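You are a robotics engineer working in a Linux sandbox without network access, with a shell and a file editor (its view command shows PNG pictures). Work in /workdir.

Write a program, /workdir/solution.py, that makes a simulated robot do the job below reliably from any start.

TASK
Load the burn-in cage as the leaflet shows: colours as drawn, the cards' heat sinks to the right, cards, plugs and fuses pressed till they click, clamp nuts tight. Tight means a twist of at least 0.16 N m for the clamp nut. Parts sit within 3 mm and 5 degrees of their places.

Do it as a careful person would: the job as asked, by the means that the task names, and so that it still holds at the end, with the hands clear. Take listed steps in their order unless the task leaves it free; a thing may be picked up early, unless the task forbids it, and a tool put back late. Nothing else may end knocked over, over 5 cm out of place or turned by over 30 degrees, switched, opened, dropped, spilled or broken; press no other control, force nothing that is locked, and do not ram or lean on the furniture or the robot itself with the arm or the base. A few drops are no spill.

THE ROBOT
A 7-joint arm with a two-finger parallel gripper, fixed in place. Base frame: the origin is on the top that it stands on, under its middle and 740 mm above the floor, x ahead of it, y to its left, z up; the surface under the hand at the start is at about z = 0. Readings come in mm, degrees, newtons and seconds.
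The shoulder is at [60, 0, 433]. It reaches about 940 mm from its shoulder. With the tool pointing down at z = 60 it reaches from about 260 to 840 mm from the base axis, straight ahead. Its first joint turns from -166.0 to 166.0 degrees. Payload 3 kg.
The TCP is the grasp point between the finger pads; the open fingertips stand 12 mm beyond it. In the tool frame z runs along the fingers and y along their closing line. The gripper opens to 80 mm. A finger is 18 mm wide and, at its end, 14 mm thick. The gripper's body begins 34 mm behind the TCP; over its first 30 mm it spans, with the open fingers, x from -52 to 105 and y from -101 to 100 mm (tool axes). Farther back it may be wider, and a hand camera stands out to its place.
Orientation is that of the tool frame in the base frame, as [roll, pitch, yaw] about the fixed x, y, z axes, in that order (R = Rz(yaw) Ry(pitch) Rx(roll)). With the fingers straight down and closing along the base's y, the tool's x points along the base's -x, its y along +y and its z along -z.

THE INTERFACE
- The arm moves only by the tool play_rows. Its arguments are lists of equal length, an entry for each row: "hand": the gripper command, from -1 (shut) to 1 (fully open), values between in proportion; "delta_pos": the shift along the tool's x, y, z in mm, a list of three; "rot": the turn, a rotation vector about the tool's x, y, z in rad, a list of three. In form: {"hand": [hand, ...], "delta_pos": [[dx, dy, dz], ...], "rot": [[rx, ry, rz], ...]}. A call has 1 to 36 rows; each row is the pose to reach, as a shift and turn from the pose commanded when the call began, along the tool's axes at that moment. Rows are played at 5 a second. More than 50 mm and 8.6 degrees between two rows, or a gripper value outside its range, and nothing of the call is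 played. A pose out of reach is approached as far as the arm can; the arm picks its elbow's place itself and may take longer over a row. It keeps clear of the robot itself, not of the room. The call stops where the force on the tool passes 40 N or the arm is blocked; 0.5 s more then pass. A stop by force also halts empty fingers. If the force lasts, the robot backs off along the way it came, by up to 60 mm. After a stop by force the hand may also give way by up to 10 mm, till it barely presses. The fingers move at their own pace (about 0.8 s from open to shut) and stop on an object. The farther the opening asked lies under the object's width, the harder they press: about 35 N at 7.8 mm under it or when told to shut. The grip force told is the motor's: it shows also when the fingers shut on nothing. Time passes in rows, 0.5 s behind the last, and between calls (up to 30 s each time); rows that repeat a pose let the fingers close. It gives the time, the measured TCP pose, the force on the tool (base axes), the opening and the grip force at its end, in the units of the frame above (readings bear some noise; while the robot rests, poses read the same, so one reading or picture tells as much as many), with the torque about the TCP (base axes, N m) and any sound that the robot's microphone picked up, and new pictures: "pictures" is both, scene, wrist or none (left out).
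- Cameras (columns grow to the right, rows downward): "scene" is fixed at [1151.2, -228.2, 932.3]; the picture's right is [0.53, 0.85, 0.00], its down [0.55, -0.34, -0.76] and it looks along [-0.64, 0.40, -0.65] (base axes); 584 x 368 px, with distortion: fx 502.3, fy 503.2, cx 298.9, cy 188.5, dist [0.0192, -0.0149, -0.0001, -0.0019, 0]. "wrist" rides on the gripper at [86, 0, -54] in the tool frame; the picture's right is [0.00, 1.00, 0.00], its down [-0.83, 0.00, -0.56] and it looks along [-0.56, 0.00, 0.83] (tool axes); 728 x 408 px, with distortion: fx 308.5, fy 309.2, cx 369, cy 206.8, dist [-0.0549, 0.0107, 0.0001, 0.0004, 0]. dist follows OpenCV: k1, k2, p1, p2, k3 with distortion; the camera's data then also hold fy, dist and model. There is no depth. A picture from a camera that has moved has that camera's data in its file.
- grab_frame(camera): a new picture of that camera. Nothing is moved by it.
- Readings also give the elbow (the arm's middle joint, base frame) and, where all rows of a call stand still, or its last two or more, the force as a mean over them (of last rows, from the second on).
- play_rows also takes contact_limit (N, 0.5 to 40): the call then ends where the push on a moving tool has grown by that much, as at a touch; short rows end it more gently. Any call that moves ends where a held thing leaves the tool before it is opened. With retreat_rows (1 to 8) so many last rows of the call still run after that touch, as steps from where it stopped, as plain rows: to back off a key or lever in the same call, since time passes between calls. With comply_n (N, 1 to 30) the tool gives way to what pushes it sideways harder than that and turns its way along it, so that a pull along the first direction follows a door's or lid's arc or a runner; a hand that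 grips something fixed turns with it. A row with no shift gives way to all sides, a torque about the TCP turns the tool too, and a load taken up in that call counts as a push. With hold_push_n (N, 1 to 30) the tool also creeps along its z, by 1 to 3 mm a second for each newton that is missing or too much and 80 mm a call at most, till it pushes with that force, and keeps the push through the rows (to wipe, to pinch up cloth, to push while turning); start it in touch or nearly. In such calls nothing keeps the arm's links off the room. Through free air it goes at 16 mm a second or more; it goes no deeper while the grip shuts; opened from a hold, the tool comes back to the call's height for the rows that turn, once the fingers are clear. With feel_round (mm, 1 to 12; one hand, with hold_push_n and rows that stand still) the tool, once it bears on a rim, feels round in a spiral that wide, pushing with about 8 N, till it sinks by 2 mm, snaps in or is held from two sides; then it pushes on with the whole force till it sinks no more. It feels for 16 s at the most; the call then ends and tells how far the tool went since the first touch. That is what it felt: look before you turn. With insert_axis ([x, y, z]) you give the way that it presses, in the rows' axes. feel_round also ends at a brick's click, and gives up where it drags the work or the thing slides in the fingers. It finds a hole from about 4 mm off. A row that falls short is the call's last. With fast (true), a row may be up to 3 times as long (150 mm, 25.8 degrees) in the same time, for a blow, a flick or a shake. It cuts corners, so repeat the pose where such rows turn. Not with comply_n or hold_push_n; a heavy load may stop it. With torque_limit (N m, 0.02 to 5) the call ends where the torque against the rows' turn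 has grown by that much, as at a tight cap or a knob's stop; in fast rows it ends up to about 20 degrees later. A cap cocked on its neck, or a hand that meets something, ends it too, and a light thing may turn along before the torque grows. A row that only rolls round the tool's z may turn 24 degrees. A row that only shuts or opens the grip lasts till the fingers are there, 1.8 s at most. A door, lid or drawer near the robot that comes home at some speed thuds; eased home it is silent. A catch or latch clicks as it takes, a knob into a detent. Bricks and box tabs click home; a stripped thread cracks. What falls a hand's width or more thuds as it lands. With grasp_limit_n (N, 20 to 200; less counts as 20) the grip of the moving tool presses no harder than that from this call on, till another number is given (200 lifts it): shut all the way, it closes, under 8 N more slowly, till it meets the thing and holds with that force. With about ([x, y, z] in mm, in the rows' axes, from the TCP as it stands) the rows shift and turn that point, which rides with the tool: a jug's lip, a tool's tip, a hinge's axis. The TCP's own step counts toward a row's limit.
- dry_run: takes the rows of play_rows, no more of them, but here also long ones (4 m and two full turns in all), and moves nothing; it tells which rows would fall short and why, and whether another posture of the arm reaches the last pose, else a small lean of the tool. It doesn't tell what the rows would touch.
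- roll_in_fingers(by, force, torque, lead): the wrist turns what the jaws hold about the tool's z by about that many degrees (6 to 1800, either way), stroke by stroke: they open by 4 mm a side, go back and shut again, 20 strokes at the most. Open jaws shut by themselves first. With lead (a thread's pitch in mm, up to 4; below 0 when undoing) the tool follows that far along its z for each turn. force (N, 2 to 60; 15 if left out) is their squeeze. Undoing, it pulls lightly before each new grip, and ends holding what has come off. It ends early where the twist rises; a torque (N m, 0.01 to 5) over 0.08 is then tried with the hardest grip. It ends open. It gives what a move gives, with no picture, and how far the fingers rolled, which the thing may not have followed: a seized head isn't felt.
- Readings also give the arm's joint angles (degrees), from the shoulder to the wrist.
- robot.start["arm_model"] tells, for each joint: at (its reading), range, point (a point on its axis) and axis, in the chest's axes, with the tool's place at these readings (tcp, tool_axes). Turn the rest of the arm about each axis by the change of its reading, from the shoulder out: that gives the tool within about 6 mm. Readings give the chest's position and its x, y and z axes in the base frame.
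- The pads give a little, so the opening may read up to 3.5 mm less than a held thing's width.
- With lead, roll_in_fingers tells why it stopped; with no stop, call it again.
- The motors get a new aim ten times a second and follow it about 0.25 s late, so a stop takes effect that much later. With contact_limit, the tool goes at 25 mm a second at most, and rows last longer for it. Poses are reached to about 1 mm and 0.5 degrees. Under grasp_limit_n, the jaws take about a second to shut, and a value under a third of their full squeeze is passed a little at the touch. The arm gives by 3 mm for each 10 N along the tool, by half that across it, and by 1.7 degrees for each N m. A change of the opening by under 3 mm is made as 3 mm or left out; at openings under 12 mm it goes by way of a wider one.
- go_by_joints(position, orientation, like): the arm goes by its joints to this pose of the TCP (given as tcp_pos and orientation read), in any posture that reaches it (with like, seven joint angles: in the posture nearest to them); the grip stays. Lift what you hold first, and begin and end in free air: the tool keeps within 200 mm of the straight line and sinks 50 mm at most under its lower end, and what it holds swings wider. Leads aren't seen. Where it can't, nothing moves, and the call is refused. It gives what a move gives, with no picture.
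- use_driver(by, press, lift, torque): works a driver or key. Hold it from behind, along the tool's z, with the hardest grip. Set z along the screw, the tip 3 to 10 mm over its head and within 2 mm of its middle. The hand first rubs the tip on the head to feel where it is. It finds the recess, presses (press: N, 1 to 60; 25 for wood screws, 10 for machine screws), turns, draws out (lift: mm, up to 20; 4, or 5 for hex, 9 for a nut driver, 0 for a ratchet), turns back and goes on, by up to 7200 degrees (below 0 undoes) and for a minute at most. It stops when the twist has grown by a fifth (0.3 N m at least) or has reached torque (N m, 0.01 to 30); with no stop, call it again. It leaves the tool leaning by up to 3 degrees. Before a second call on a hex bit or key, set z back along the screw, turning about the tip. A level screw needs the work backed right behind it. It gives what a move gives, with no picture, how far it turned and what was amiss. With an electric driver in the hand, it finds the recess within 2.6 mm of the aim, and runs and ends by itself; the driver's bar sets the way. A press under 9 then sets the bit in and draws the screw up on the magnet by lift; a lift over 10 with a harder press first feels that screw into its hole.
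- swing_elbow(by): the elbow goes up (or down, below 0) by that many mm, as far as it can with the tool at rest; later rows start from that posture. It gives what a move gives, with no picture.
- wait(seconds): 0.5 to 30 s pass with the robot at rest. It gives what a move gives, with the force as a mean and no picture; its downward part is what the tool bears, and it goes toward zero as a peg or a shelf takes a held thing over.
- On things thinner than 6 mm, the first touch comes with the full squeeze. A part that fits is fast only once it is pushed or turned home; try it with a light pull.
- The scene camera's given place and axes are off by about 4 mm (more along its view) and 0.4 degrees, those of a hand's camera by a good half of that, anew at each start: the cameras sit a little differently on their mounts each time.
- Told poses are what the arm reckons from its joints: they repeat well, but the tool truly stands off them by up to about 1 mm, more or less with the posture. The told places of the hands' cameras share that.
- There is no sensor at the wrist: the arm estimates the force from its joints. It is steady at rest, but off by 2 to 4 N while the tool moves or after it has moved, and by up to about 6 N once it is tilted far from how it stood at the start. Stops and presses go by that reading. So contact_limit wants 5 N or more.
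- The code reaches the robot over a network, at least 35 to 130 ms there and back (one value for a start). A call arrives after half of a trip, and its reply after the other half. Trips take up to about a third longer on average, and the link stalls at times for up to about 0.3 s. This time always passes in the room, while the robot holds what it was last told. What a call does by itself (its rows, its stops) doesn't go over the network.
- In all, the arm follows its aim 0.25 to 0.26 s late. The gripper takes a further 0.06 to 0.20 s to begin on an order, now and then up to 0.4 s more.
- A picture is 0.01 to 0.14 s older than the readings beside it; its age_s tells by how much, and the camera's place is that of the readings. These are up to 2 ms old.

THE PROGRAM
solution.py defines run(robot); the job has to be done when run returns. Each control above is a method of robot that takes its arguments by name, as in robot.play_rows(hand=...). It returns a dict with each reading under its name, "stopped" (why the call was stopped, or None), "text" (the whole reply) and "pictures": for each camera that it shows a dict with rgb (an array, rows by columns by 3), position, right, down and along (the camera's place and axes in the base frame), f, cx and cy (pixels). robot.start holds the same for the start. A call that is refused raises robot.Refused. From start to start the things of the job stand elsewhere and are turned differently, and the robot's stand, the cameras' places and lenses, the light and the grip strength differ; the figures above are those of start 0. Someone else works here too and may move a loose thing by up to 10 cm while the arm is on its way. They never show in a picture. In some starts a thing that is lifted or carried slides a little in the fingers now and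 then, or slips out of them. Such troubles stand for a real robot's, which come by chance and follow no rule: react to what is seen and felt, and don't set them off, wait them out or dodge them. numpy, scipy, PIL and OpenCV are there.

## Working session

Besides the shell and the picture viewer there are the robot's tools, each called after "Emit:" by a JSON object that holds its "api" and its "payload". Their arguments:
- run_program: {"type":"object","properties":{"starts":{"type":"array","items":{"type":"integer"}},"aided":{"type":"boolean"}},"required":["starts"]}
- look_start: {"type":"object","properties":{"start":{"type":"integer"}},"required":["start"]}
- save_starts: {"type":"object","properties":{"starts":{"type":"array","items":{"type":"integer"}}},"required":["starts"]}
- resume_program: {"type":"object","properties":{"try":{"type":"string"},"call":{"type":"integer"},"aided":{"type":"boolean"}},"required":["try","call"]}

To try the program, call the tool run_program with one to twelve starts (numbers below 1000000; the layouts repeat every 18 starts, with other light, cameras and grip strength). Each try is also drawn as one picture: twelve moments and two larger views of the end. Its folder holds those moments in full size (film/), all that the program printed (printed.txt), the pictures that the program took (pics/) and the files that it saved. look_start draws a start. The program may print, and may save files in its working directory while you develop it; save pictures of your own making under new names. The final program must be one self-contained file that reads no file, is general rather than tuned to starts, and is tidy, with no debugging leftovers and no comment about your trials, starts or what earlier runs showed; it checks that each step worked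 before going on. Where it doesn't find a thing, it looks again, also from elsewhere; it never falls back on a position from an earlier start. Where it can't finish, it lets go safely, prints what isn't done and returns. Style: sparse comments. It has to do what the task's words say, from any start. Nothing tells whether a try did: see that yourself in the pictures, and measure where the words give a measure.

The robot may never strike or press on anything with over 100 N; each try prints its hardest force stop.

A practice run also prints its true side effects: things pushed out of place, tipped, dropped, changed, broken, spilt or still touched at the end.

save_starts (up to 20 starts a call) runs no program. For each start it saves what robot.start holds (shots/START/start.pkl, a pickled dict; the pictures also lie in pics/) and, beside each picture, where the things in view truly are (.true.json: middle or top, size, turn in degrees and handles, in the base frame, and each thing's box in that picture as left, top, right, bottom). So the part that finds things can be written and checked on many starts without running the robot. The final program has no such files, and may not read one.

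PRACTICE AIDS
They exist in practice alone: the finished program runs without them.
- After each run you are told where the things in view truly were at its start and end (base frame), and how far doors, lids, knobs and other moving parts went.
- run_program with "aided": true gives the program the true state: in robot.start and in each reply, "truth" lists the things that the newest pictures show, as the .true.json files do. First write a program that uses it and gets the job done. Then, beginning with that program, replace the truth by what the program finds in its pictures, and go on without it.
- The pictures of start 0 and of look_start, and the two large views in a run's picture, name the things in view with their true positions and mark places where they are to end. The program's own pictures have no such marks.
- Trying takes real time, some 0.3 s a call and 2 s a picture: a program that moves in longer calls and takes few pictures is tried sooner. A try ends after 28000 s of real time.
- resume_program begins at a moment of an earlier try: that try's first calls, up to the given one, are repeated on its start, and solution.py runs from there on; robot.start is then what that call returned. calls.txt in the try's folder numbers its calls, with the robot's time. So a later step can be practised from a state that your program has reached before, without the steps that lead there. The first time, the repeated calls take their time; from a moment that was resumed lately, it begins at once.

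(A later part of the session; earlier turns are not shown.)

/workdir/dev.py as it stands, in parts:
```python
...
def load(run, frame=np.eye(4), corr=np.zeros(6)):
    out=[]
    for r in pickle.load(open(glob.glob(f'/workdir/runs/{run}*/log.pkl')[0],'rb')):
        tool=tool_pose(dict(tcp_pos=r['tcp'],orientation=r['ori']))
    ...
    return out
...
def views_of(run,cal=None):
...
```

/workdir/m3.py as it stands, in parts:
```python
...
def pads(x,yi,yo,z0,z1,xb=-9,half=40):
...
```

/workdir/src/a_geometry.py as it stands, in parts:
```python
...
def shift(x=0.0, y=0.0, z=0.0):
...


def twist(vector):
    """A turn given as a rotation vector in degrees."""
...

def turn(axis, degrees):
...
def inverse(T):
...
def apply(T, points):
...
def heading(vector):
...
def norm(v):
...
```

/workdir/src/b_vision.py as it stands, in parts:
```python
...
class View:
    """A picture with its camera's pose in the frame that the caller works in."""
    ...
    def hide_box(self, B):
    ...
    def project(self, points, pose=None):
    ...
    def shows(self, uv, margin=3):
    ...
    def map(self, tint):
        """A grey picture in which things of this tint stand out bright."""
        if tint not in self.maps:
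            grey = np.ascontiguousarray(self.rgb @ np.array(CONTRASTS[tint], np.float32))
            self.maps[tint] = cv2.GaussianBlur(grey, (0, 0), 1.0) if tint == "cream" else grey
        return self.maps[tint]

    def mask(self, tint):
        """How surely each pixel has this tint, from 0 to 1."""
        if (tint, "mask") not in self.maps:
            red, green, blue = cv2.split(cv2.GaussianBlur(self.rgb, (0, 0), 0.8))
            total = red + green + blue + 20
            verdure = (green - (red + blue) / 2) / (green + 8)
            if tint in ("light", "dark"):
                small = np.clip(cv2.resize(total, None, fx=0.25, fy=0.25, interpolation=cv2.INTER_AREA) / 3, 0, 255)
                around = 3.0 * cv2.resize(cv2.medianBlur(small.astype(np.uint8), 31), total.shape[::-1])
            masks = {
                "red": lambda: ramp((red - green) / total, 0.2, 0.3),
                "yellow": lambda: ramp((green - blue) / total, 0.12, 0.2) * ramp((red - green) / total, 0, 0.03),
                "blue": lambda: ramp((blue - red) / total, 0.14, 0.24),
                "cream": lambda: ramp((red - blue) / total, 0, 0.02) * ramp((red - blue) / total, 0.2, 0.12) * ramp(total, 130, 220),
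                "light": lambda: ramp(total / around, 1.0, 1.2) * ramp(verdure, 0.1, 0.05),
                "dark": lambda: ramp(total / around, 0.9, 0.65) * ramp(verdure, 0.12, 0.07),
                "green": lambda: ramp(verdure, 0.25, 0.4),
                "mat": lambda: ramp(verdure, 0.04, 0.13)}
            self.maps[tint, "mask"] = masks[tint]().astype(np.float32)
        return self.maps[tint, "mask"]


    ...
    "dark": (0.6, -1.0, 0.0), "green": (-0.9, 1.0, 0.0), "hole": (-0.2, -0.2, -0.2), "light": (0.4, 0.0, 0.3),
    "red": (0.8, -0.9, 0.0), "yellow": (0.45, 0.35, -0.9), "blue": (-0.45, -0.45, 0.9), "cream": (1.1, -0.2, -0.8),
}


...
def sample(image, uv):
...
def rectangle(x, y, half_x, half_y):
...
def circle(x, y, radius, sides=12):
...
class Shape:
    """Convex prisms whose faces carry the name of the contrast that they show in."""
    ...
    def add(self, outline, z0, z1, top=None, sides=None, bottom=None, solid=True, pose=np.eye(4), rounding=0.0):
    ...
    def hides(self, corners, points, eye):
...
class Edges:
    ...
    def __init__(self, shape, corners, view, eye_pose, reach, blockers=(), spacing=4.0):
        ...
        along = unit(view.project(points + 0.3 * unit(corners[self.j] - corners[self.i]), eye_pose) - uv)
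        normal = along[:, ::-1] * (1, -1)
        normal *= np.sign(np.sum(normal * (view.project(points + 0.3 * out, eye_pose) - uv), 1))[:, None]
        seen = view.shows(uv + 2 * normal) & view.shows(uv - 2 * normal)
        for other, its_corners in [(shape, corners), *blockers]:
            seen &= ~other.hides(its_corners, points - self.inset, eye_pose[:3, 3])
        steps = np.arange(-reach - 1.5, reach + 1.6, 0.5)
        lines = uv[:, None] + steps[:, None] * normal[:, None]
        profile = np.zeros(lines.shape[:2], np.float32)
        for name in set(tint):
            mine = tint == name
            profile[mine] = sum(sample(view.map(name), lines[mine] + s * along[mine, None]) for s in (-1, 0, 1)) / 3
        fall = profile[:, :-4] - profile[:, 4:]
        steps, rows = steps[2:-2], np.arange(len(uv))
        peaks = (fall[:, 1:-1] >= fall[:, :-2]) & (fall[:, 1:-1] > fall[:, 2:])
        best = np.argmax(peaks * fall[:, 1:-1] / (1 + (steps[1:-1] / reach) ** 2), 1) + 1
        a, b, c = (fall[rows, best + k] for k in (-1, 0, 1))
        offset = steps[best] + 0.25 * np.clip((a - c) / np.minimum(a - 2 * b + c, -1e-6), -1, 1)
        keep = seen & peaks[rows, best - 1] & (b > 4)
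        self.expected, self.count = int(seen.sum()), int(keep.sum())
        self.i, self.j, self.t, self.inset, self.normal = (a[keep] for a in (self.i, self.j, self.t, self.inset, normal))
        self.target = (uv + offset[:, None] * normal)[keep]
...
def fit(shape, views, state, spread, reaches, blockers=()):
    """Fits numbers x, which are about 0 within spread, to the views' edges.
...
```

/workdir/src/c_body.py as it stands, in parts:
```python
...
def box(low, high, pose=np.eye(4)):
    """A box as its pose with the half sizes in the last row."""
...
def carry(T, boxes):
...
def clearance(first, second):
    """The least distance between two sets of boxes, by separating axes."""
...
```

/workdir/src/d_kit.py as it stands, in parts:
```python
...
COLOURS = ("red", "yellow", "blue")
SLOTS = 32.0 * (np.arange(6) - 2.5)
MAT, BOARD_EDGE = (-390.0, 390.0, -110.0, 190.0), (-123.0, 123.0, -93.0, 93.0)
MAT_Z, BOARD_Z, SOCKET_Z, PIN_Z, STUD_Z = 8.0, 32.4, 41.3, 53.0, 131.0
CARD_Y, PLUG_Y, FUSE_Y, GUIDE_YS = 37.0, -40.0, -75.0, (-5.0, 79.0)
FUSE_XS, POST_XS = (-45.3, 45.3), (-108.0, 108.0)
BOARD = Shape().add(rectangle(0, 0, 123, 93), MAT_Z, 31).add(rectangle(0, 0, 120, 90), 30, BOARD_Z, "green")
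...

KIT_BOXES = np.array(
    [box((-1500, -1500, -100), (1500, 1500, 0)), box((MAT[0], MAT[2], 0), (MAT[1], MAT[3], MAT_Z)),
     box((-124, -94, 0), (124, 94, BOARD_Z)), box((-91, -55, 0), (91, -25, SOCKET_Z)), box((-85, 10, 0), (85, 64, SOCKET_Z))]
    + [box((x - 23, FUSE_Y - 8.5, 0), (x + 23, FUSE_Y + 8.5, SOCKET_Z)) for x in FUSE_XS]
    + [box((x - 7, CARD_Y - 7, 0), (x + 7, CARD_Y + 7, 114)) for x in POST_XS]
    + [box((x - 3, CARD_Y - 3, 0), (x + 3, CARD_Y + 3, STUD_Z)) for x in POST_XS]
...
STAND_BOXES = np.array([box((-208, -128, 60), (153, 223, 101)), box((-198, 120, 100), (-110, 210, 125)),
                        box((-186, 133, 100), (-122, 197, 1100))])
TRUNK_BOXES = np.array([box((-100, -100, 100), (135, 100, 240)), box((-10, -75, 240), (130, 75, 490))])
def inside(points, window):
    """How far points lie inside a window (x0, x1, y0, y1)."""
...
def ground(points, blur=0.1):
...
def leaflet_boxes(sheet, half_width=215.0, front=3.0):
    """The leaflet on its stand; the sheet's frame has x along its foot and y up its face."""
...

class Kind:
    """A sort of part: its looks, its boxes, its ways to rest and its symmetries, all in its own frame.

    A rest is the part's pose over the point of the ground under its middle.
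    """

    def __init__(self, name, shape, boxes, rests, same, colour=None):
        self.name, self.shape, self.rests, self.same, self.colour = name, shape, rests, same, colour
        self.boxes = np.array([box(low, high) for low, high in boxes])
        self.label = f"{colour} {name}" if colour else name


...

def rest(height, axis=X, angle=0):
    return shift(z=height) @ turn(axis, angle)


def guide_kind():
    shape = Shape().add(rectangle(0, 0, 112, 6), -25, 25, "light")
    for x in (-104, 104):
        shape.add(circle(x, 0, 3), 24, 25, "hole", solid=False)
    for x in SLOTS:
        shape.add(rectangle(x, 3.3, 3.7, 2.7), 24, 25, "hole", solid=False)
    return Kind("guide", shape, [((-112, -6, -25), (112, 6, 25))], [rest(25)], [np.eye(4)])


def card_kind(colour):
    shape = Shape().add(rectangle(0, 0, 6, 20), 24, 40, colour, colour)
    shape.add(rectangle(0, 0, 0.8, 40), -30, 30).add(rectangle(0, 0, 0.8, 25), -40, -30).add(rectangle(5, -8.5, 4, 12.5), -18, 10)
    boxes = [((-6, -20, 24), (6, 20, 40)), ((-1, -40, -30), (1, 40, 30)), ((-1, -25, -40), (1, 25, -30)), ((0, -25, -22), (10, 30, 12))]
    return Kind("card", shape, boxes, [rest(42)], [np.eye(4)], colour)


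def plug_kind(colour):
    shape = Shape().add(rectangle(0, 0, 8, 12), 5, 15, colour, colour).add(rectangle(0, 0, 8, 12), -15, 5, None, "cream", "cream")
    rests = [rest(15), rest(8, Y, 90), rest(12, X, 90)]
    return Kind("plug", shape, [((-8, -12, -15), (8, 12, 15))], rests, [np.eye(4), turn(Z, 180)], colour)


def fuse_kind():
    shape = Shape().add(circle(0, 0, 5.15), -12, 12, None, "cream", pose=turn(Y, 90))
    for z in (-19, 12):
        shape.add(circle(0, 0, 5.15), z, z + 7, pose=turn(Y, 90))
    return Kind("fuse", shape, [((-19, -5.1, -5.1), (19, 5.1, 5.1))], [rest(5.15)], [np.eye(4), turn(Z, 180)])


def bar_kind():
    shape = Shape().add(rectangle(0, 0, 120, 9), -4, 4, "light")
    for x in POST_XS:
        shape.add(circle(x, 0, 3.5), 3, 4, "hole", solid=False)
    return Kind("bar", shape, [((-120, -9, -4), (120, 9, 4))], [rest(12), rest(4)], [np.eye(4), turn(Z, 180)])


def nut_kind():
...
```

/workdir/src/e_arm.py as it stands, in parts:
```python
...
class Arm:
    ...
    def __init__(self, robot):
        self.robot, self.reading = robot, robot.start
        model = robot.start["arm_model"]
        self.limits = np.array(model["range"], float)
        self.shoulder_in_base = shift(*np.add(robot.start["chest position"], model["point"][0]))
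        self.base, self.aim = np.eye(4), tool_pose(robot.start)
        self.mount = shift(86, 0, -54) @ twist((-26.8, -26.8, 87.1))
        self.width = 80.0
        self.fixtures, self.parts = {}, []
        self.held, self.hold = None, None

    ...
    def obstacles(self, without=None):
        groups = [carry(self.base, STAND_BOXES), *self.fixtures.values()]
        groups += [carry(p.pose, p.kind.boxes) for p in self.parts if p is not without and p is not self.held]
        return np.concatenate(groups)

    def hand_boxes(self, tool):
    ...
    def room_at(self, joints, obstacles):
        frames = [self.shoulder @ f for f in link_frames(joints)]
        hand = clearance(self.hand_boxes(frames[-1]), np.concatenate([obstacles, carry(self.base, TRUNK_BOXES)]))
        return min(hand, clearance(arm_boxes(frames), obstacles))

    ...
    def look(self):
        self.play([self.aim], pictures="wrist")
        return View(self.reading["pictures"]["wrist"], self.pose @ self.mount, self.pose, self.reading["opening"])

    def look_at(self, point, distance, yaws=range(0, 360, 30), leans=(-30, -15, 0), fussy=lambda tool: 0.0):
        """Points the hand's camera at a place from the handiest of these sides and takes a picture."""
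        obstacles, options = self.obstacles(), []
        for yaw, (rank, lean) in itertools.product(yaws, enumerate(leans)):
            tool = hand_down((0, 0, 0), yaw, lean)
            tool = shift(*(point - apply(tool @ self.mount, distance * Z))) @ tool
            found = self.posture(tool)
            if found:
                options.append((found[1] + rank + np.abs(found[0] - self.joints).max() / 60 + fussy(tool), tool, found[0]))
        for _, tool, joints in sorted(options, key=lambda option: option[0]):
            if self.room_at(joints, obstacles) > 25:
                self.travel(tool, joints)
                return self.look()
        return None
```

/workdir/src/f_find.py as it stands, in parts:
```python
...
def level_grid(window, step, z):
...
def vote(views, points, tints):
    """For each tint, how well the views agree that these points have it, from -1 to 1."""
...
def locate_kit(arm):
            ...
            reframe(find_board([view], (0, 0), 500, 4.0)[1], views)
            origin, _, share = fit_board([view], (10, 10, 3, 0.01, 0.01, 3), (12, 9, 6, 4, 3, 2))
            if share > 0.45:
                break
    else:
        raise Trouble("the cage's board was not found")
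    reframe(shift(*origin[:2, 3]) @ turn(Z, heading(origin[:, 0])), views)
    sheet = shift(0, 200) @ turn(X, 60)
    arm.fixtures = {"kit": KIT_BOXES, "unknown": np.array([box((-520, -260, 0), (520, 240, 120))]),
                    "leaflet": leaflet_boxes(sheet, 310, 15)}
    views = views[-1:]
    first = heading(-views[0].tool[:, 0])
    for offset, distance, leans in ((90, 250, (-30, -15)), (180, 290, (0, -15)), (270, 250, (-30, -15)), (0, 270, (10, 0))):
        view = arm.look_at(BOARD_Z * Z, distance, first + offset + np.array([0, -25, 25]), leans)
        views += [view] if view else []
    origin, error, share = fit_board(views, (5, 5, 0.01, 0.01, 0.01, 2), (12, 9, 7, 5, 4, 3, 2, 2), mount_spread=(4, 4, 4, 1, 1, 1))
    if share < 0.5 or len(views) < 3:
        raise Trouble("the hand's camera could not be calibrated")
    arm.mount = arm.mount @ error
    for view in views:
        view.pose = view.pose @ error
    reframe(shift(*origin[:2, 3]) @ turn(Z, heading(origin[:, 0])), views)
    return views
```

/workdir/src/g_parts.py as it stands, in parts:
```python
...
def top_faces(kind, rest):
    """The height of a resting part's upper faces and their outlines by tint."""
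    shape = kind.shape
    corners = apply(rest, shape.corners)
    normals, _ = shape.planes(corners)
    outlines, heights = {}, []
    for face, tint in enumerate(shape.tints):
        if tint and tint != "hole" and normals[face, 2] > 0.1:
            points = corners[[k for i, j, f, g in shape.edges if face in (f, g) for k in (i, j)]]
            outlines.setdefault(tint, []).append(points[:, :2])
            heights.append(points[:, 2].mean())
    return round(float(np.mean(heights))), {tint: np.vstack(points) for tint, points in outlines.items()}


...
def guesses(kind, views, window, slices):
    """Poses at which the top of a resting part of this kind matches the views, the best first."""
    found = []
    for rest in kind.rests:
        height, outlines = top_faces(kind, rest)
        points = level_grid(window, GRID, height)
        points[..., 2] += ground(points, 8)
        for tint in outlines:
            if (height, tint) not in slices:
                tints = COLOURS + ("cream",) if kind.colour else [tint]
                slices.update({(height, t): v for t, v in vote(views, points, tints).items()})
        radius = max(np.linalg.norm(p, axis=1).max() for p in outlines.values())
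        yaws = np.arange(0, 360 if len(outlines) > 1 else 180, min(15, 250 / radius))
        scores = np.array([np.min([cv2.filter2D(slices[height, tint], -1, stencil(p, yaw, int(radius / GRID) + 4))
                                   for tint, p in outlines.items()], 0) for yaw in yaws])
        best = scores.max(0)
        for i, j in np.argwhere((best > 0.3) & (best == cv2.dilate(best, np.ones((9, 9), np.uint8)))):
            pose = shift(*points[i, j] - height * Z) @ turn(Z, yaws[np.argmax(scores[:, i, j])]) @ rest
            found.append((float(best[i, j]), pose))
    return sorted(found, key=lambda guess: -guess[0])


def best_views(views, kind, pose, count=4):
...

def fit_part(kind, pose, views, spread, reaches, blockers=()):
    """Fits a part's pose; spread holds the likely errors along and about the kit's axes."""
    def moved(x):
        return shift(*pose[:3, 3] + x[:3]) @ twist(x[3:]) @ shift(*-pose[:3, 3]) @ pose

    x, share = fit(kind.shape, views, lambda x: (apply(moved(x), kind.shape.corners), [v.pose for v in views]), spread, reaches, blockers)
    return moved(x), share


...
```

View /workdir/v/a.png

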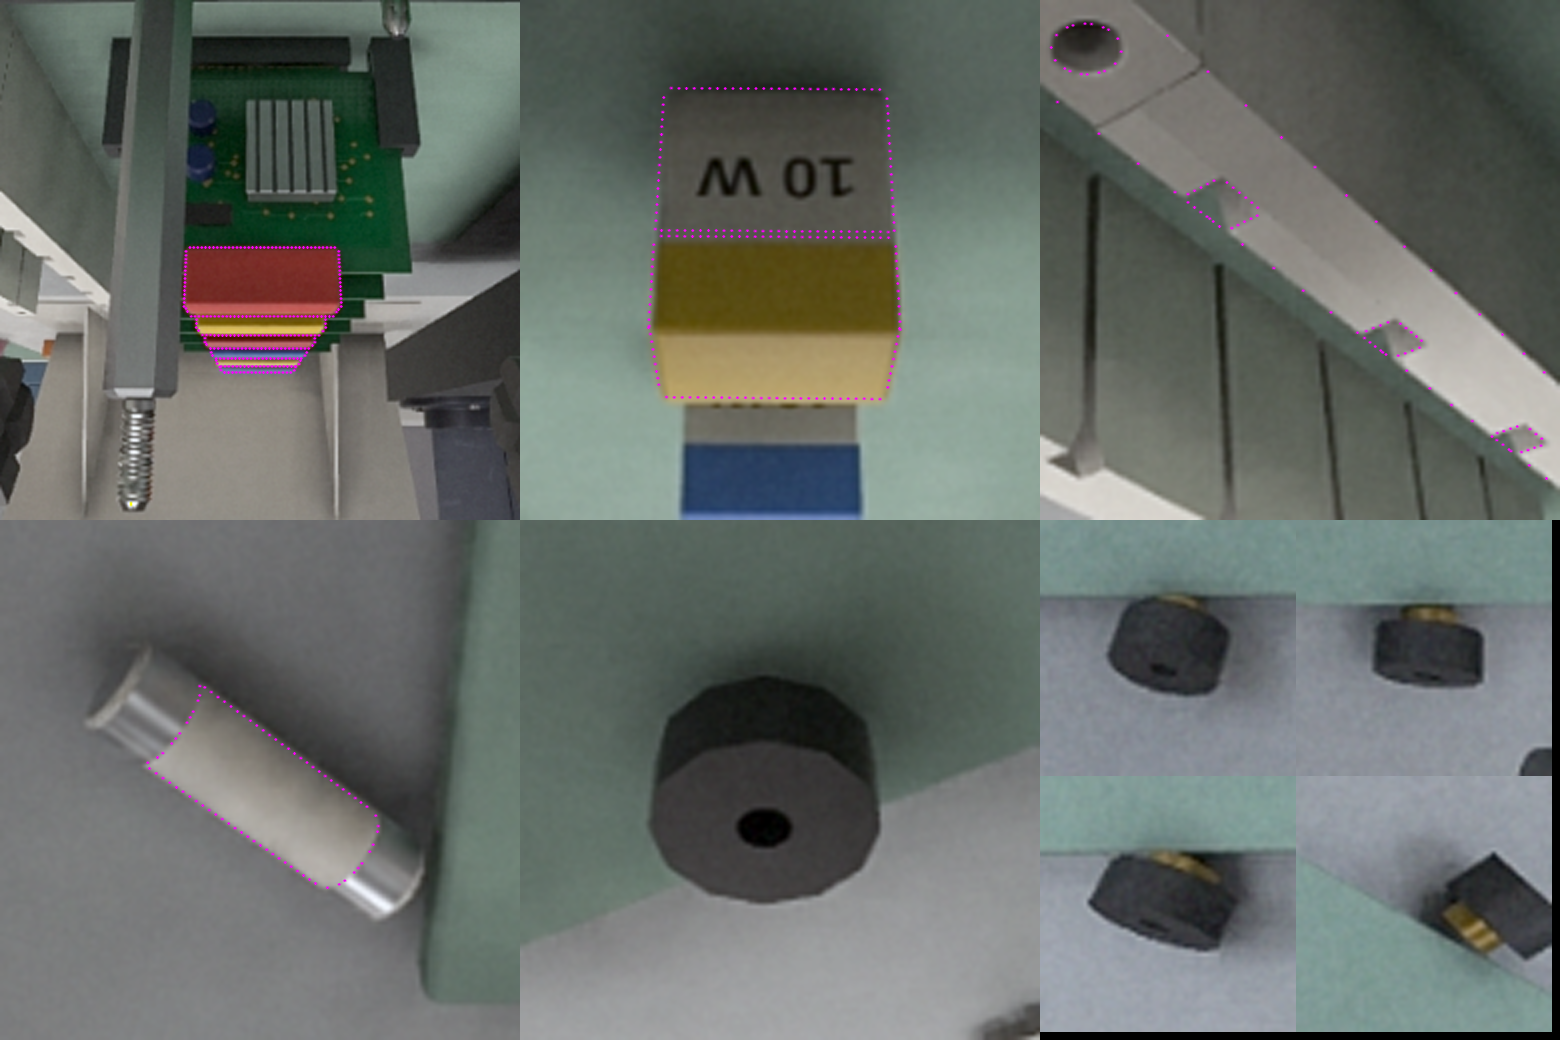

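```bash
cd /workdir && python3 - <<'E'
p='src/b_vision.py'; s=open(p).read()
a=s.index("        profile = np.zeros(lines.shape[:2], np.float32)"); b=s.index("        steps, rows = steps[2:-2]")
s=s[:a]+'''        fall = np.zeros((len(uv), len(steps) - 4), np.float32)
        for name in set(tint):
            mine, plain = tint == name, name == "any" or name == "white" and reach <= 3
            image = view.rgb if plain else view.map(name)
            profile = sum(sample(image, lines[mine] + s * along[mine, None]) for s in (-1, 0, 1)) / 3
            change = profile[:, :-4] - profile[:, 4:]
            fall[mine] = np.linalg.norm(change, axis=-1) / 2.5 if plain else change
        seen &= (tint != "any") | (reach <= 4)
'''+s[b:]
s=s.replace('''if tint == "cream" else grey''','''if tint in ("cream", "white") else grey''')
s=s.replace('''self.maps[tint, "mask"] = masks[tint]().astype(np.float32)''','''self.maps[tint, "mask"] = masks["cream" if tint == "white" else tint]().astype(np.float32)''')
s=s.replace('''"blue": (-0.45, -0.45, 0.9), "cream": (1.1, -0.2, -0.8),
''','''"blue": (-0.45, -0.45, 0.9),
    "cream": (1.1, -0.2, -0.8), "white": (1.1, -0.2, -0.8),
''')
open(p,'w').write(s)

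p='src/d_kit.py'; s=open(p).read()
s=s.replace('''KIT_BOXES = np.array(
    [box((-1500, -1500, -100), (1500, 1500, 0)), box((MAT[0], MAT[2], 0), (MAT[1], MAT[3], MAT_Z)),
     box(''','''GROUND_BOXES = np.array([box((-1500, -1500, -100), (1500, 1500, 0)), box((MAT[0], MAT[2], -1), (MAT[1], MAT[3], MAT_Z))])
CAGE_BOXES = np.array(
    [box(''')
s=s.replace('''box((-186, 133, 100), (-122, 197, 1100))])''','''box((-186, 133, 100), (-122, 197, 1100)), box((-125, -125, 0), (125, 125, 60))])''')
s=s[:s.index('class Kind:')]
s+='''def rest(height, axis=X, angle=0):
    """A part's pose over the point of the ground under its middle."""
    return shift(z=height) @ turn(axis, angle)


class Grip:
    """A way to hold a part: the tool's pose in the part's frame and the width between the pads."""

    def __init__(self, pose, width, cost, final):
        self.pose, self.width, self.cost, self.final = pose, width, cost, final


def grips(point, closing, width, down, leans, depth, cost=0.0, final=True):
    """Grips whose pads cover a point, with the fingertips that much deeper along down."""
    found = []
    for side, lean in itertools.product((1, -1), leans):
        along = apply(turn(closing, lean), down)
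        pose = shift(*np.add(point, down * depth) - 12 * along)
        pose[:3, :3] = np.c_[np.cross(side * closing, along), side * closing, along]
        found.append(Grip(pose, width, cost + (lean / 20) ** 2 * (1 if final else 0.3), final))
    return found


def both_ways(*angles):
    return [0] + [sign * angle for angle in angles for sign in (1, -1)]


class Kind:
    """A sort of part, told in its own frame, which has the kit's axes when the part is seated.

    same: turns that change nothing. flip: a turn that only the marks (tint, points) tell.
    clear: its height over the seat when it is just clear of the cage. proud: that height
    when it is set in but not yet pressed or screwed home.
    """

    def __init__(self, name, shape, boxes, rests, grips, same=(), flip=None, marks=None, clear=0.0, proud=0.0, colour=None):
        self.name, self.shape, self.rests, self.grips, self.colour = name, shape, rests, grips, colour
        self.boxes = np.array([box(low, high) for low, high in boxes])
        self.same, self.flip, self.marks, self.clear, self.proud = [np.eye(4), *same], flip, marks, clear, proud
        self.label = f"{colour} {name}" if colour else name


class Part:
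    def __init__(self, kind, pose, score=1.0):
        self.kind, self.pose, self.score, self.seated = kind, pose, score, False

    @property
    def blocker(self):
        return self.kind.shape, apply(self.pose, self.kind.shape.corners)

    @property
    def boxes(self):
        return carry(self.pose, self.kind.boxes)


def guide_kind():
    shape = Shape().add(rectangle(0, 0, 112, 6), -25, 25, "light")
    for x in (-104, 104):
        shape.add(circle(x, 0, 3), 24, 25, "hole", solid=False)
    for x in SLOTS:
        shape.add(rectangle(x, 3.6, 3.5, 2.4), 24, 25, "hole", solid=False)
    ways = grips((0, 0, 19), Y, 12, -Z, both_ways(10, 20), 8) + grips((0, 0, 20), Y, 12, -Z, both_ways(10, 20), 4.5, 1)
    marks = "hole", [(x + dx, y, 25.2) for x in SLOTS for dx in (-1.5, 1.5) for y in (2.5, 4.5)]
    return Kind("guide", shape, [((-112, -6, -25), (112, 6, 25))], [rest(25)], ways, flip=turn(Z, 180), marks=marks, clear=21)


def card_kind(colour):
    shape = Shape().add(rectangle(0, 0, 6, 20), 24, 40, colour, colour, rounding=1.5)
    shape.add(rectangle(0, 0, 0.8, 40), -30, 30, None, "any").add(rectangle(0, 0, 0.8, 25), -40, -30)
    shape.add(rectangle(5, -8.5, 4, 12.5), -18, 10, solid=False)
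    boxes = [((-6, -20, 24), (6, 20, 40)), ((-1, -40, -30), (1, 40, 30)), ((-1, -25, -40), (1, 25, -30)), ((0, -25, -22), (10, 30, 12))]
    ways = grips((0, 0, 33), X, 12, -Z, both_ways(12), 6) + grips((0, 0, 36), Y, 40, -Z, both_ways(12, 22, 32, 42), 4.5, 3)
    for y in (0, -9, 9):
        ways += grips((0, y, 35), X, 12, -Z, both_ways(12, 22), 4, 0.5 + abs(y) / 9)
    marks = "light", [(9.2, y, z) for y in np.linspace(-18, 1, 6) for z in (-10, -3, 4, 8)]
    return Kind("card", shape, boxes, [rest(42)], ways, flip=turn(Z, 180), marks=marks, clear=39, proud=5.5, colour=colour)


def plug_kind(colour):
    shape = Shape().add(rectangle(0, 0, 8, 12), 5, 15, colour, colour, rounding=1.2)
    shape.add(rectangle(0, 0, 8, 12), -15, 5, None, "white", "white", rounding=1.2)
    ways = grips((0, 0, 11), X, 16, -Z, [0, 8, 14, 20, 26], 3.5)
    ways += grips((0, 0, 9), Y, 24, -Z, [0, 15], 5, 0.5, False) + grips((0, 0, -9), Y, 24, Z, [0], 5, 0.5, False)
    ways += grips((2, 0, 0), Y, 24, -X, both_ways(15), 5, 0, False) + grips((0, 5, 0), X, 16, -Y, both_ways(15), 5, 0, False)
    ways += grips((3, 0, 8), Y, 24, -X, [-33, -40, -45, -50], 4.5, 0, False) + grips((3, 0, -8), Y, 24, -X, [40, 50], 4.5, 0, False)
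    ways += grips((0, 6, 8), X, 16, -Y, [35, 45, 52], 5, 0, False)
    return Kind("plug", shape, [((-8, -12, -15), (8, 12, 15))], [rest(15), rest(8, Y, 90), rest(12, X, 90)], ways,
                [turn(Z, 180)], clear=8, proud=4, colour=colour)


def fuse_kind():
    shape = Shape().add(circle(0, 0, 5), -12, 12, None, "cream", pose=turn(Y, 90))
    for z in (-19, 12):
        shape.add(circle(0, 0, 5.15), z, z + 7, pose=turn(Y, 90))
    ways = grips((0, 0, 0), X, 38, -Z, both_ways(10), 1.5)
    for x in (0, -9, 9):
        ways += grips((x, 0, 0), Y, 10, -Z, [0], 3.2, abs(x) / 9, False)
    return Kind("fuse", shape, [((-19, -5.1, -5.1), (19, 5.1, 5.1))], [rest(5.15)], ways, [turn(Z, 180)], clear=8, proud=5)


def bar_kind():
    shape = Shape().add(rectangle(0, 0, 120, 9), -4, 4, "light")
    for x in POST_XS:
        shape.add(circle(x, 0, 3.5), 3, 4, "hole", solid=False)
    ways = []
    for x in (0, -25, 25, -50, 50):
        ways += grips((x, 0, 0.5), Y, 18, -Z, both_ways(8) if x else [0], 3.3, abs(x) / 12)
    return Kind("bar", shape, [((-120, -9, -4), (120, 9, 4))], [rest(12), rest(4)], ways, [turn(Z, 180)], clear=17)


def nut_kind():
    shape = Shape().add(circle(0, 0, 12), -3, 7, "dark", "dark", "dark").add(circle(0, 0, 2.9), 6, 7, "hole", solid=False)
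    shape.add(circle(0, 0, 6.5), -7, -3, None, "yellow", "yellow")
    flat = apply(turn(Z, 15), X)
    ways = grips((0, 0, 3), flat, 23.2, -Z, [0], 4.5)[:1] + grips((0, 0, 3), flat, 23.2, -Z, [15, 30, 45, 90, 135, 180], 4, 0, False)
    marks = "yellow", [(x, y, -7.2) for x, y in circle(0, 0, 4.7)]
    return Kind("nut", shape, [((-11, -11, -3), (11, 11, 7)), ((-6, -6, -7), (6, 6, -3))], [rest(7), rest(12, X, 90)], ways,
                [turn(Z, a) for a in range(30, 360, 30)], shift(z=4) @ turn(X, 180), marks, clear=9, proud=7)


GUIDE, FUSE, BAR, NUT = guide_kind(), fuse_kind(), bar_kind(), nut_kind()
CARDS, PLUGS = {c: card_kind(c) for c in COLOURS}, {c: plug_kind(c) for c in COLOURS}


def seats(card_colours, plug_colours):
    """The leaflet's steps in their order: a kind of part and its place."""
    steps = [(GUIDE, shift(0, y, 57.4) @ turn(Z, yaw)) for y, yaw in zip(GUIDE_YS, (0, 180))]
    steps += [(CARDS[c], shift(x, CARD_Y, 74)) for c, x in zip(card_colours, SLOTS)]
    steps += [(PLUGS[c], shift(x, PLUG_Y, 49)) for c, x in zip(plug_colours, SLOTS)]
    steps += [(FUSE, shift(x, FUSE_Y, 39.4)) for x in FUSE_XS]
    return steps + [(BAR, shift(0, CARD_Y, 118))] + [(NUT, shift(x, CARD_Y, 129)) for x in POST_XS]
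'''
open(p,'w').write(s)

p='src/e_arm.py'; s=open(p).read()
s=s.replace("        self.width = 80.0\n","        self.width, self.gain = 80.0, 1.0\n")
s=s.replace("groups += [carry(p.pose, p.kind.boxes) for p in self.parts","groups += [p.boxes for p in self.parts")
s=s.replace('''        hand = clearance(self.hand_boxes(frames[-1]), np.concatenate([obstacles, carry(self.base, TRUNK_BOXES)]))
''','''        obstacles = np.concatenate([obstacles, GROUND_BOXES])
        hand = clearance(self.hand_boxes(frames[-1]), np.concatenate([obstacles, carry(self.base, TRUNK_BOXES)]))
''')
s=s.replace('''        return View(self.reading["pictures"]["wrist"], self.pose @ self.mount, self.pose, self.reading["opening"])
''','''        view = View(self.reading["pictures"]["wrist"], self.pose @ self.mount, self.pose, self.reading["opening"], self.gain)
        view.hide_box(carry(self.base, STAND_BOXES)[0])
        return view
''')
s=s.replace("fussy=lambda tool: 0.0","square=0.0").replace("fussy(tool)","square * abs(tool[1, 1])")
open(p,'w').write(s)

p='src/f_find.py'; s=open(p).read()
s=s.replace('''"kit": KIT_BOXES''','''"cage": CAGE_BOXES''')
s=s.replace('''    return views
''','''    balance_colours(arm, views)
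    return views


def balance_colours(arm, views):
    """Takes out the light's strength and cast, with the mat as the reference."""
    points = level_grid(MAT, 6, MAT_Z).reshape(-1, 3)
    points = points[inside(points, BOARD_EDGE) < -15]
    colours = []
    for view in views:
        uv = view.project(points)
        on_mat = view.shows(uv) & (sample(view.mask("mat") - view.mask("green"), uv) > 0.3)
        colours.append(sample(view.rgb, uv)[on_mat])
    arm.gain = np.array([96, 115, 101]) / np.median(np.vstack(colours), 0)
    for view in views:
        view.rgb, view.maps = view.rgb * np.float32(arm.gain), {}


def sheet_pose(x, y, yaw):
    """The leaflet's frame from the place of its drawing, the one headed 'from above'."""
    return shift(x, y, 42) @ turn(Z, yaw) @ turn(X, 60) @ shift(-102, -48.5)


def find_leaflet(views):
    """The leaflet's pose, or None."""
    green = [(x, y) for x in np.linspace(-41, 41, 7) for y in (-31.5, -7.5)] + [(x, y) for x in (-39, 39) for y in (-20, 3, 23)]
    paper = [(x, y) for x in np.linspace(-42, 42, 5) for y in (-39, 39)] + [(x, y) for x in (-50, 50) for y in (-30, -10, 10, 30)]
    probes = np.array([(102 + x, 48.5 + y, 0) for x, y in green + paper])
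    weights = np.r_[np.ones(len(green)) / len(green), -np.ones(len(paper)) / len(paper)] / 2
    places, best = level_grid((-320, 340, 215, 330), 4, 0).reshape(-1, 1, 3), (0.45, None)
    for yaw in (-12, -6, 0, 6, 12):
        scores = vote(views, places + apply(sheet_pose(0, 0, yaw), probes), ["green"])["green"] @ weights
        if scores.max() > best[0]:
            best = scores.max(), np.r_[places[np.argmax(scores), 0, :2], yaw]
    if best[1] is None:
        return None
    drawing = Shape().add(rectangle(102, 48.5, 46, 34.8), -1, 0, "hole", solid=False)
    x, share = fit(drawing, views, lambda x: (apply(sheet_pose(*best[1] + x), drawing.corners), [v.pose for v in views]),
                   (4, 4, 4), (6, 4, 3, 2), [(BOARD, BOARD.corners)])
    return sheet_pose(*best[1] + x) if share > 0.4 else None


def read_colours(view, sheet):
    """The cards' and the plugs' colours from left to right, or None if one of them is unclear."""
    rows = []
    for heights in ((56.5, 67), (31, 36)):
        spots = np.array([[(102 + x * 11.8 / 32 + dx, y + dy, 0) for y in heights for dx in (-0.8, 0.8) for dy in (-0.8, 0.8)] for x in SLOTS])
        uv = view.project(apply(sheet, spots))
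        red, green, blue = np.median(sample(view.rgb, uv), 1).T
        marks = np.array([red - 1.6 * green, np.minimum(red, green) - 1.3 * blue, blue - 1.3 * green]) / (red + green + blue + 20)
        ranked = np.sort(marks, 0)
        if not view.shows(uv).all() or ranked[-1].min() < 0.03 or (ranked[-1] - ranked[-2]).min() < 0.08:
            return None
        rows.append([COLOURS[k] for k in np.argmax(marks, 0)])
    return rows
''')
open(p,'w').write(s)

p='src/g_parts.py'; s=open(p).read()
s=s.replace('''        if tint and tint != "hole" and normals[face, 2] > 0.1:''','''        if tint in (kind.colour, "light", "dark", "cream", "white") and tint and normals[face, 2] > 0.1:''')
s=s.replace('''COLOURS + ("cream",) if kind.colour''','''COLOURS + ("white",) if kind.colour''')
s=s[:s.index('def fit_part')]
s+='''def about(pose, six, axes=np.eye(4)):
    """A pose shifted along and turned about these axes, round its own origin."""
    R = axes[:3, :3]
    return shift(*pose[:3, 3] + R @ six[:3]) @ twist(R @ six[3:]) @ shift(*-pose[:3, 3]) @ pose


def fit_part(kind, pose, views, spread, reaches, blockers=()):
    x, share = fit(kind.shape, views, lambda x: (apply(about(pose, x), kind.shape.corners), [v.pose for v in views]),
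                   spread, reaches, blockers)
    return about(pose, x), share


def levelled(kind, pose):
    """The pose of a part at rest that is nearly this one, or None if the part lies askew."""
    level = ground(pose[:3, 3])
    for resting, same in itertools.product(kind.rests, kind.same):
        R = (pose @ same)[:3, :3] @ resting[:3, :3].T
        if R[2, 2] > np.cos(np.radians(6)) and abs(pose[2, 3] - level - resting[2, 3]) < 2.5:
            return shift(*pose[:2, 3], level) @ turn(Z, heading(R[:, 0])) @ resting @ inverse(same)
    return None


def unrolled(kind, pose):
    """A fuse's roll can't be seen and doesn't matter: its z is taken to be uppermost."""
    return pose @ turn(X, -heading((pose[2, 2], pose[2, 1]))) if kind is FUSE else pose


def fit_resting(kind, pose, views, blockers, reaches=(6, 4, 3, 2)):
    tilt = 0.5 if kind.name == "card" else 4
    pose, share = fit_part(kind, pose, views, (3, 3, 2, tilt, tilt, 6), reaches, blockers)
    pose = unrolled(kind, pose)
    flat = levelled(kind, pose)
    if flat is not None:
        flat, flat_share = fit_part(kind, flat, views, (2, 2, 0.15, 0.1, 0.1, 3), (3, 2, 2), blockers)
        if flat_share > 0.88 * share:
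            return flat, max(share, flat_share)
    return pose, share


def fit_askew(kind, pose, views, blockers):
    """The best fit from several tilts, for a part that may lean on something."""
    tilts = itertools.product((35, 65) if kind is NUT else (20,), range(0, 360, 60))
    starts = [pose] + [about(pose, np.r_[0, 0, 0, apply(turn(Z, side), X * tilt)]) for tilt, side in tilts]
    pose = max((fit_part(kind, start, views, (3, 3, 3, 6, 6, 6), (7, 5, 3, 2), blockers) for start in starts), key=lambda f: f[1])[0]
    return fit_resting(kind, pose, views, blockers, (3, 2, 2))


def flip_evidence(kind, pose, views, blockers):
    """Above 0 if the marks show that the part lies as this pose says, below 0 if it is flipped."""
    tint, marks = kind.marks
    means = []
    for candidate in (pose, pose @ kind.flip):
        points, values = apply(candidate, marks), []
        for view in views:
            uv = view.project(points)
            shown = view.shows(uv)
            for shape, corners in [Part(kind, candidate).blocker, *blockers]:
                shown &= ~shape.hides(corners, points, view.pose[:3, 3])
            values += list(sample(view.map(tint), uv)[shown])
        means.append(np.mean(values) if len(values) > 5 else None)
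    if None in means:
        typical = {"light": 38, "yellow": 20, "hole": -90}[tint]
        means = [typical if mean is None else mean for mean in means]
    return means[0] - means[1]


def blockers_near(parts, pose, without=None, radius=170):
    near = [p.blocker for p in parts if p is not without and norm(p.pose[:2, 3] - pose[:2, 3]) < radius]
    return near + [(BOARD, BOARD.corners)]


def find_parts(kinds, views, window, known, leaflet):
    """New parts of these kinds in a window; a kind is listed as often as parts of it are wanted."""
    slices, found = {}, []

    def is_free(part):
        return clearance(part.boxes, np.concatenate([leaflet] + [p.boxes for p in known + found])) > -3

    def fitted(guess, method):
        near, blockers = best_views(views, guess.kind, guess.pose), blockers_near(known + found, guess.pose)
        pose, share = method(guess.kind, guess.pose, near, blockers)
        return Part(guess.kind, pose, share * guess.score ** 0.5)

    for name in dict.fromkeys(kind.name for kind in kinds):
        wanted, candidates = [kind for kind in kinds if kind.name == name], []
        for kind in dict.fromkeys(wanted):
            free = [part for part in guesses(kind, views, window, slices) if is_free(part)]
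            candidates += free[:3 * wanted.count(kind) + 2]
        for method, least in ((fit_resting, 0.55), (fit_askew, 0.36)):
            tried = [fitted(guess, method) for guess in candidates if guess.kind in wanted and is_free(guess)]
            for part in sorted(tried, key=lambda part: -part.score):
                if part.score > least and part.kind in wanted and is_free(part):
                    wanted.remove(part.kind)
                    found.append(part)
    for part in found:
        if part.kind.marks:
            near, blockers = best_views(views, part.kind, part.pose, 6), blockers_near(known + found, part.pose, part)
            part.evidence = flip_evidence(part.kind, part.pose, near, blockers)
            part.pose = part.pose @ part.kind.flip if part.evidence < 0 else part.pose
            part.pose = fit_resting(part.kind, part.pose, near[:4], blockers, (3, 2))[0]
    return found


def find_clutter(views, known):
    """Boxes round the low dark things on the mat that are not parts: cradles and blocks."""
    points = level_grid(MAT, 1.0, MAT_Z + 5)
    dark = (vote(views, points, ["dark"])["dark"] > 0) & (inside(points, MAT) > 3) & (inside(points, BOARD_EDGE) < -8)
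    boxes = []
    for outline in cv2.findContours(dark.astype(np.uint8), cv2.RETR_EXTERNAL, cv2.CHAIN_APPROX_NONE)[0]:
        (i, j), (length, width), angle = cv2.minAreaRect(outline)
        B = box((-length / 2, -width / 2, 0), (length / 2, width / 2, 8), shift(MAT[0] + i, MAT[2] + j, MAT_Z) @ turn(Z, angle))
        taken = any(norm(p.pose[:2, 3] - B[:2, 3]) < {"nut": 14, "card": 60}.get(p.kind.name, 0) for p in known)
        if 15 < length * width < 900 and not taken:
            boxes.append(B)
    return np.array(boxes).reshape(-1, 4, 4)
'''
s=s.replace('''            found.append((float(best[i, j]), pose))
    return sorted(found, key=lambda guess: -guess[0])''','''            found.append(Part(kind, pose, float(best[i, j])))
    return sorted(found, key=lambda guess: -guess.score)''').replace('"""Poses at which the top of a resting part of this kind matches the views, the best first."""','"""Resting parts of this kind whose tops match the views, the best first."""')
open(p,'w').write(s)
E
cat > d1.py <<'E'
from dev import *
def balanced(run):
    V=list(views_of(run).values()); base=pickle.load(open(f'runs/{run}/cal.pkl','rb'))[0]
    class A: pass
    a=A(); balance_colours(a,V[:5])
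    for v in V[5:]: v.rgb*=np.float32(a.gain)
    for v in V: v.hide_box(carry(base,STAND_BOXES)[0])
    return V,base
if __name__=='__main__':
  for s in sys.argv[1:]:
    V,base=balanced(f'007_start{s}'); t=time.time()
    L=find_leaflet(V); print('start',s,'leaflet',L[:3,3].round(),round(heading(L[:,0]),1),[''.join(c[0] for r in x for c in r) for x in (read_colours(v,L) for v in V) if x],round(time.time()-t,1))
    kinds=[GUIDE]*2+[BAR]+list(CARDS.values())*2+list(PLUGS.values())*2+[NUT]*2+[FUSE]*2
    P=find_parts(kinds,V,(-500,500,-240,240),[],leaflet_boxes(L))
    print('  n',len(P),round(time.time()-t,1))
    for nm in ('guide','bar','card','plug','nut','fuse'):
        print('  ',nm,'; '.join(f"{p.pose[:3,3].round(1)} t{np.degrees(np.arccos(np.abs(p.pose[2,:3]).max())):.0f} y{heading(p.pose[:,0] if nm!='plug' else p.pose[:,1]):.0f} s{p.score:.2f}"+(f" e{abs(p.evidence):.0f}" if p.kind.marks else '') for p in P if p.kind.name==nm))
    C=find_clutter(V,P); print('   clutter',[(B[:2,3].round().astype(int).tolist(),(2*B[3,:2]).round().astype(int).tolist()) for B in C])
    pickle.dump(([(p.kind.label,p.pose) for p in P],L,C),open(f'runs/007_start{s}/parts.pkl','wb'))
E
(python3 d1.py 0 1 2 > /tmp/o1 2>&1 &  python3 d1.py 9 11 14 > /tmp/o2 2>&1; wait); cat /tmp/o1 /tmp/o2 | tr -s ' '
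```

```text
Traceback (most recent call last):
 File "/workdir/d1.py", line 12, in <module>
 L=find_leaflet(V); print('start',s,'leaflet',L[:3,3].round(),round(heading(L[:,0]),1),[''.join(c[0] for r in x for c in r) for x in (read_colours(v,L) for v in V) if x],round(time.time()-t,1))
 ~^^^^^^
TypeError: 'NoneType' object is not subscriptable
Traceback (most recent call last):
 File "/workdir/d1.py", line 12, in <module>
 L=find_leaflet(V); print('start',s,'leaflet',L[:3,3].round(),round(heading(L[:,0]),1),[''.join(c[0] for r in x for c in r) for x in (read_colours(v,L) for v in V) if x],round(time.time()-t,1))
 ~^^^^^^
TypeError: 'NoneType' object is not subscriptable
```

```bash
cd /workdir && python3 - <<'E'
from d1 import *
for s in (0,2,9):
    V,base=balanced(f'007_start{s}')
    if s==0:
        L=shift(64.5,231,0)@turn(Z,3.8)@turn(X,60); print(apply(L,(102,48.5,0)))
        for v in V:
            P=apply(L,[(102-39,48.5-20,0),(102,48.5-31.5,0),(102,41,0),(102+39,48.5+23,0),(102,48.5+39,0)]); uv=v.project(P)
            if v.shows(uv).all(): c=sample(v.rgb,uv[None])[0]; print(c.round().tolist(), ((c[:,1]-(c[:,0]+c[:,2])/2)/(c[:,1]+8)).round(2))
E
```

```text
[164.67 261.96  42.  ]
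[[32.0, 52.0, 36.0], [33.0, 47.0, 35.0], [33.0, 51.0, 36.0], [33.0, 53.0, 37.0], [162.0, 159.0, 152.0]] [0.3  0.24 0.28 0.29 0.01]
[[32.0, 52.0, 36.0], [31.0, 41.0, 31.0], [32.0, 52.0, 35.0], [33.0, 51.0, 35.0], [160.0, 155.0, 148.0]] [0.3  0.2  0.31 0.3  0.01]
```

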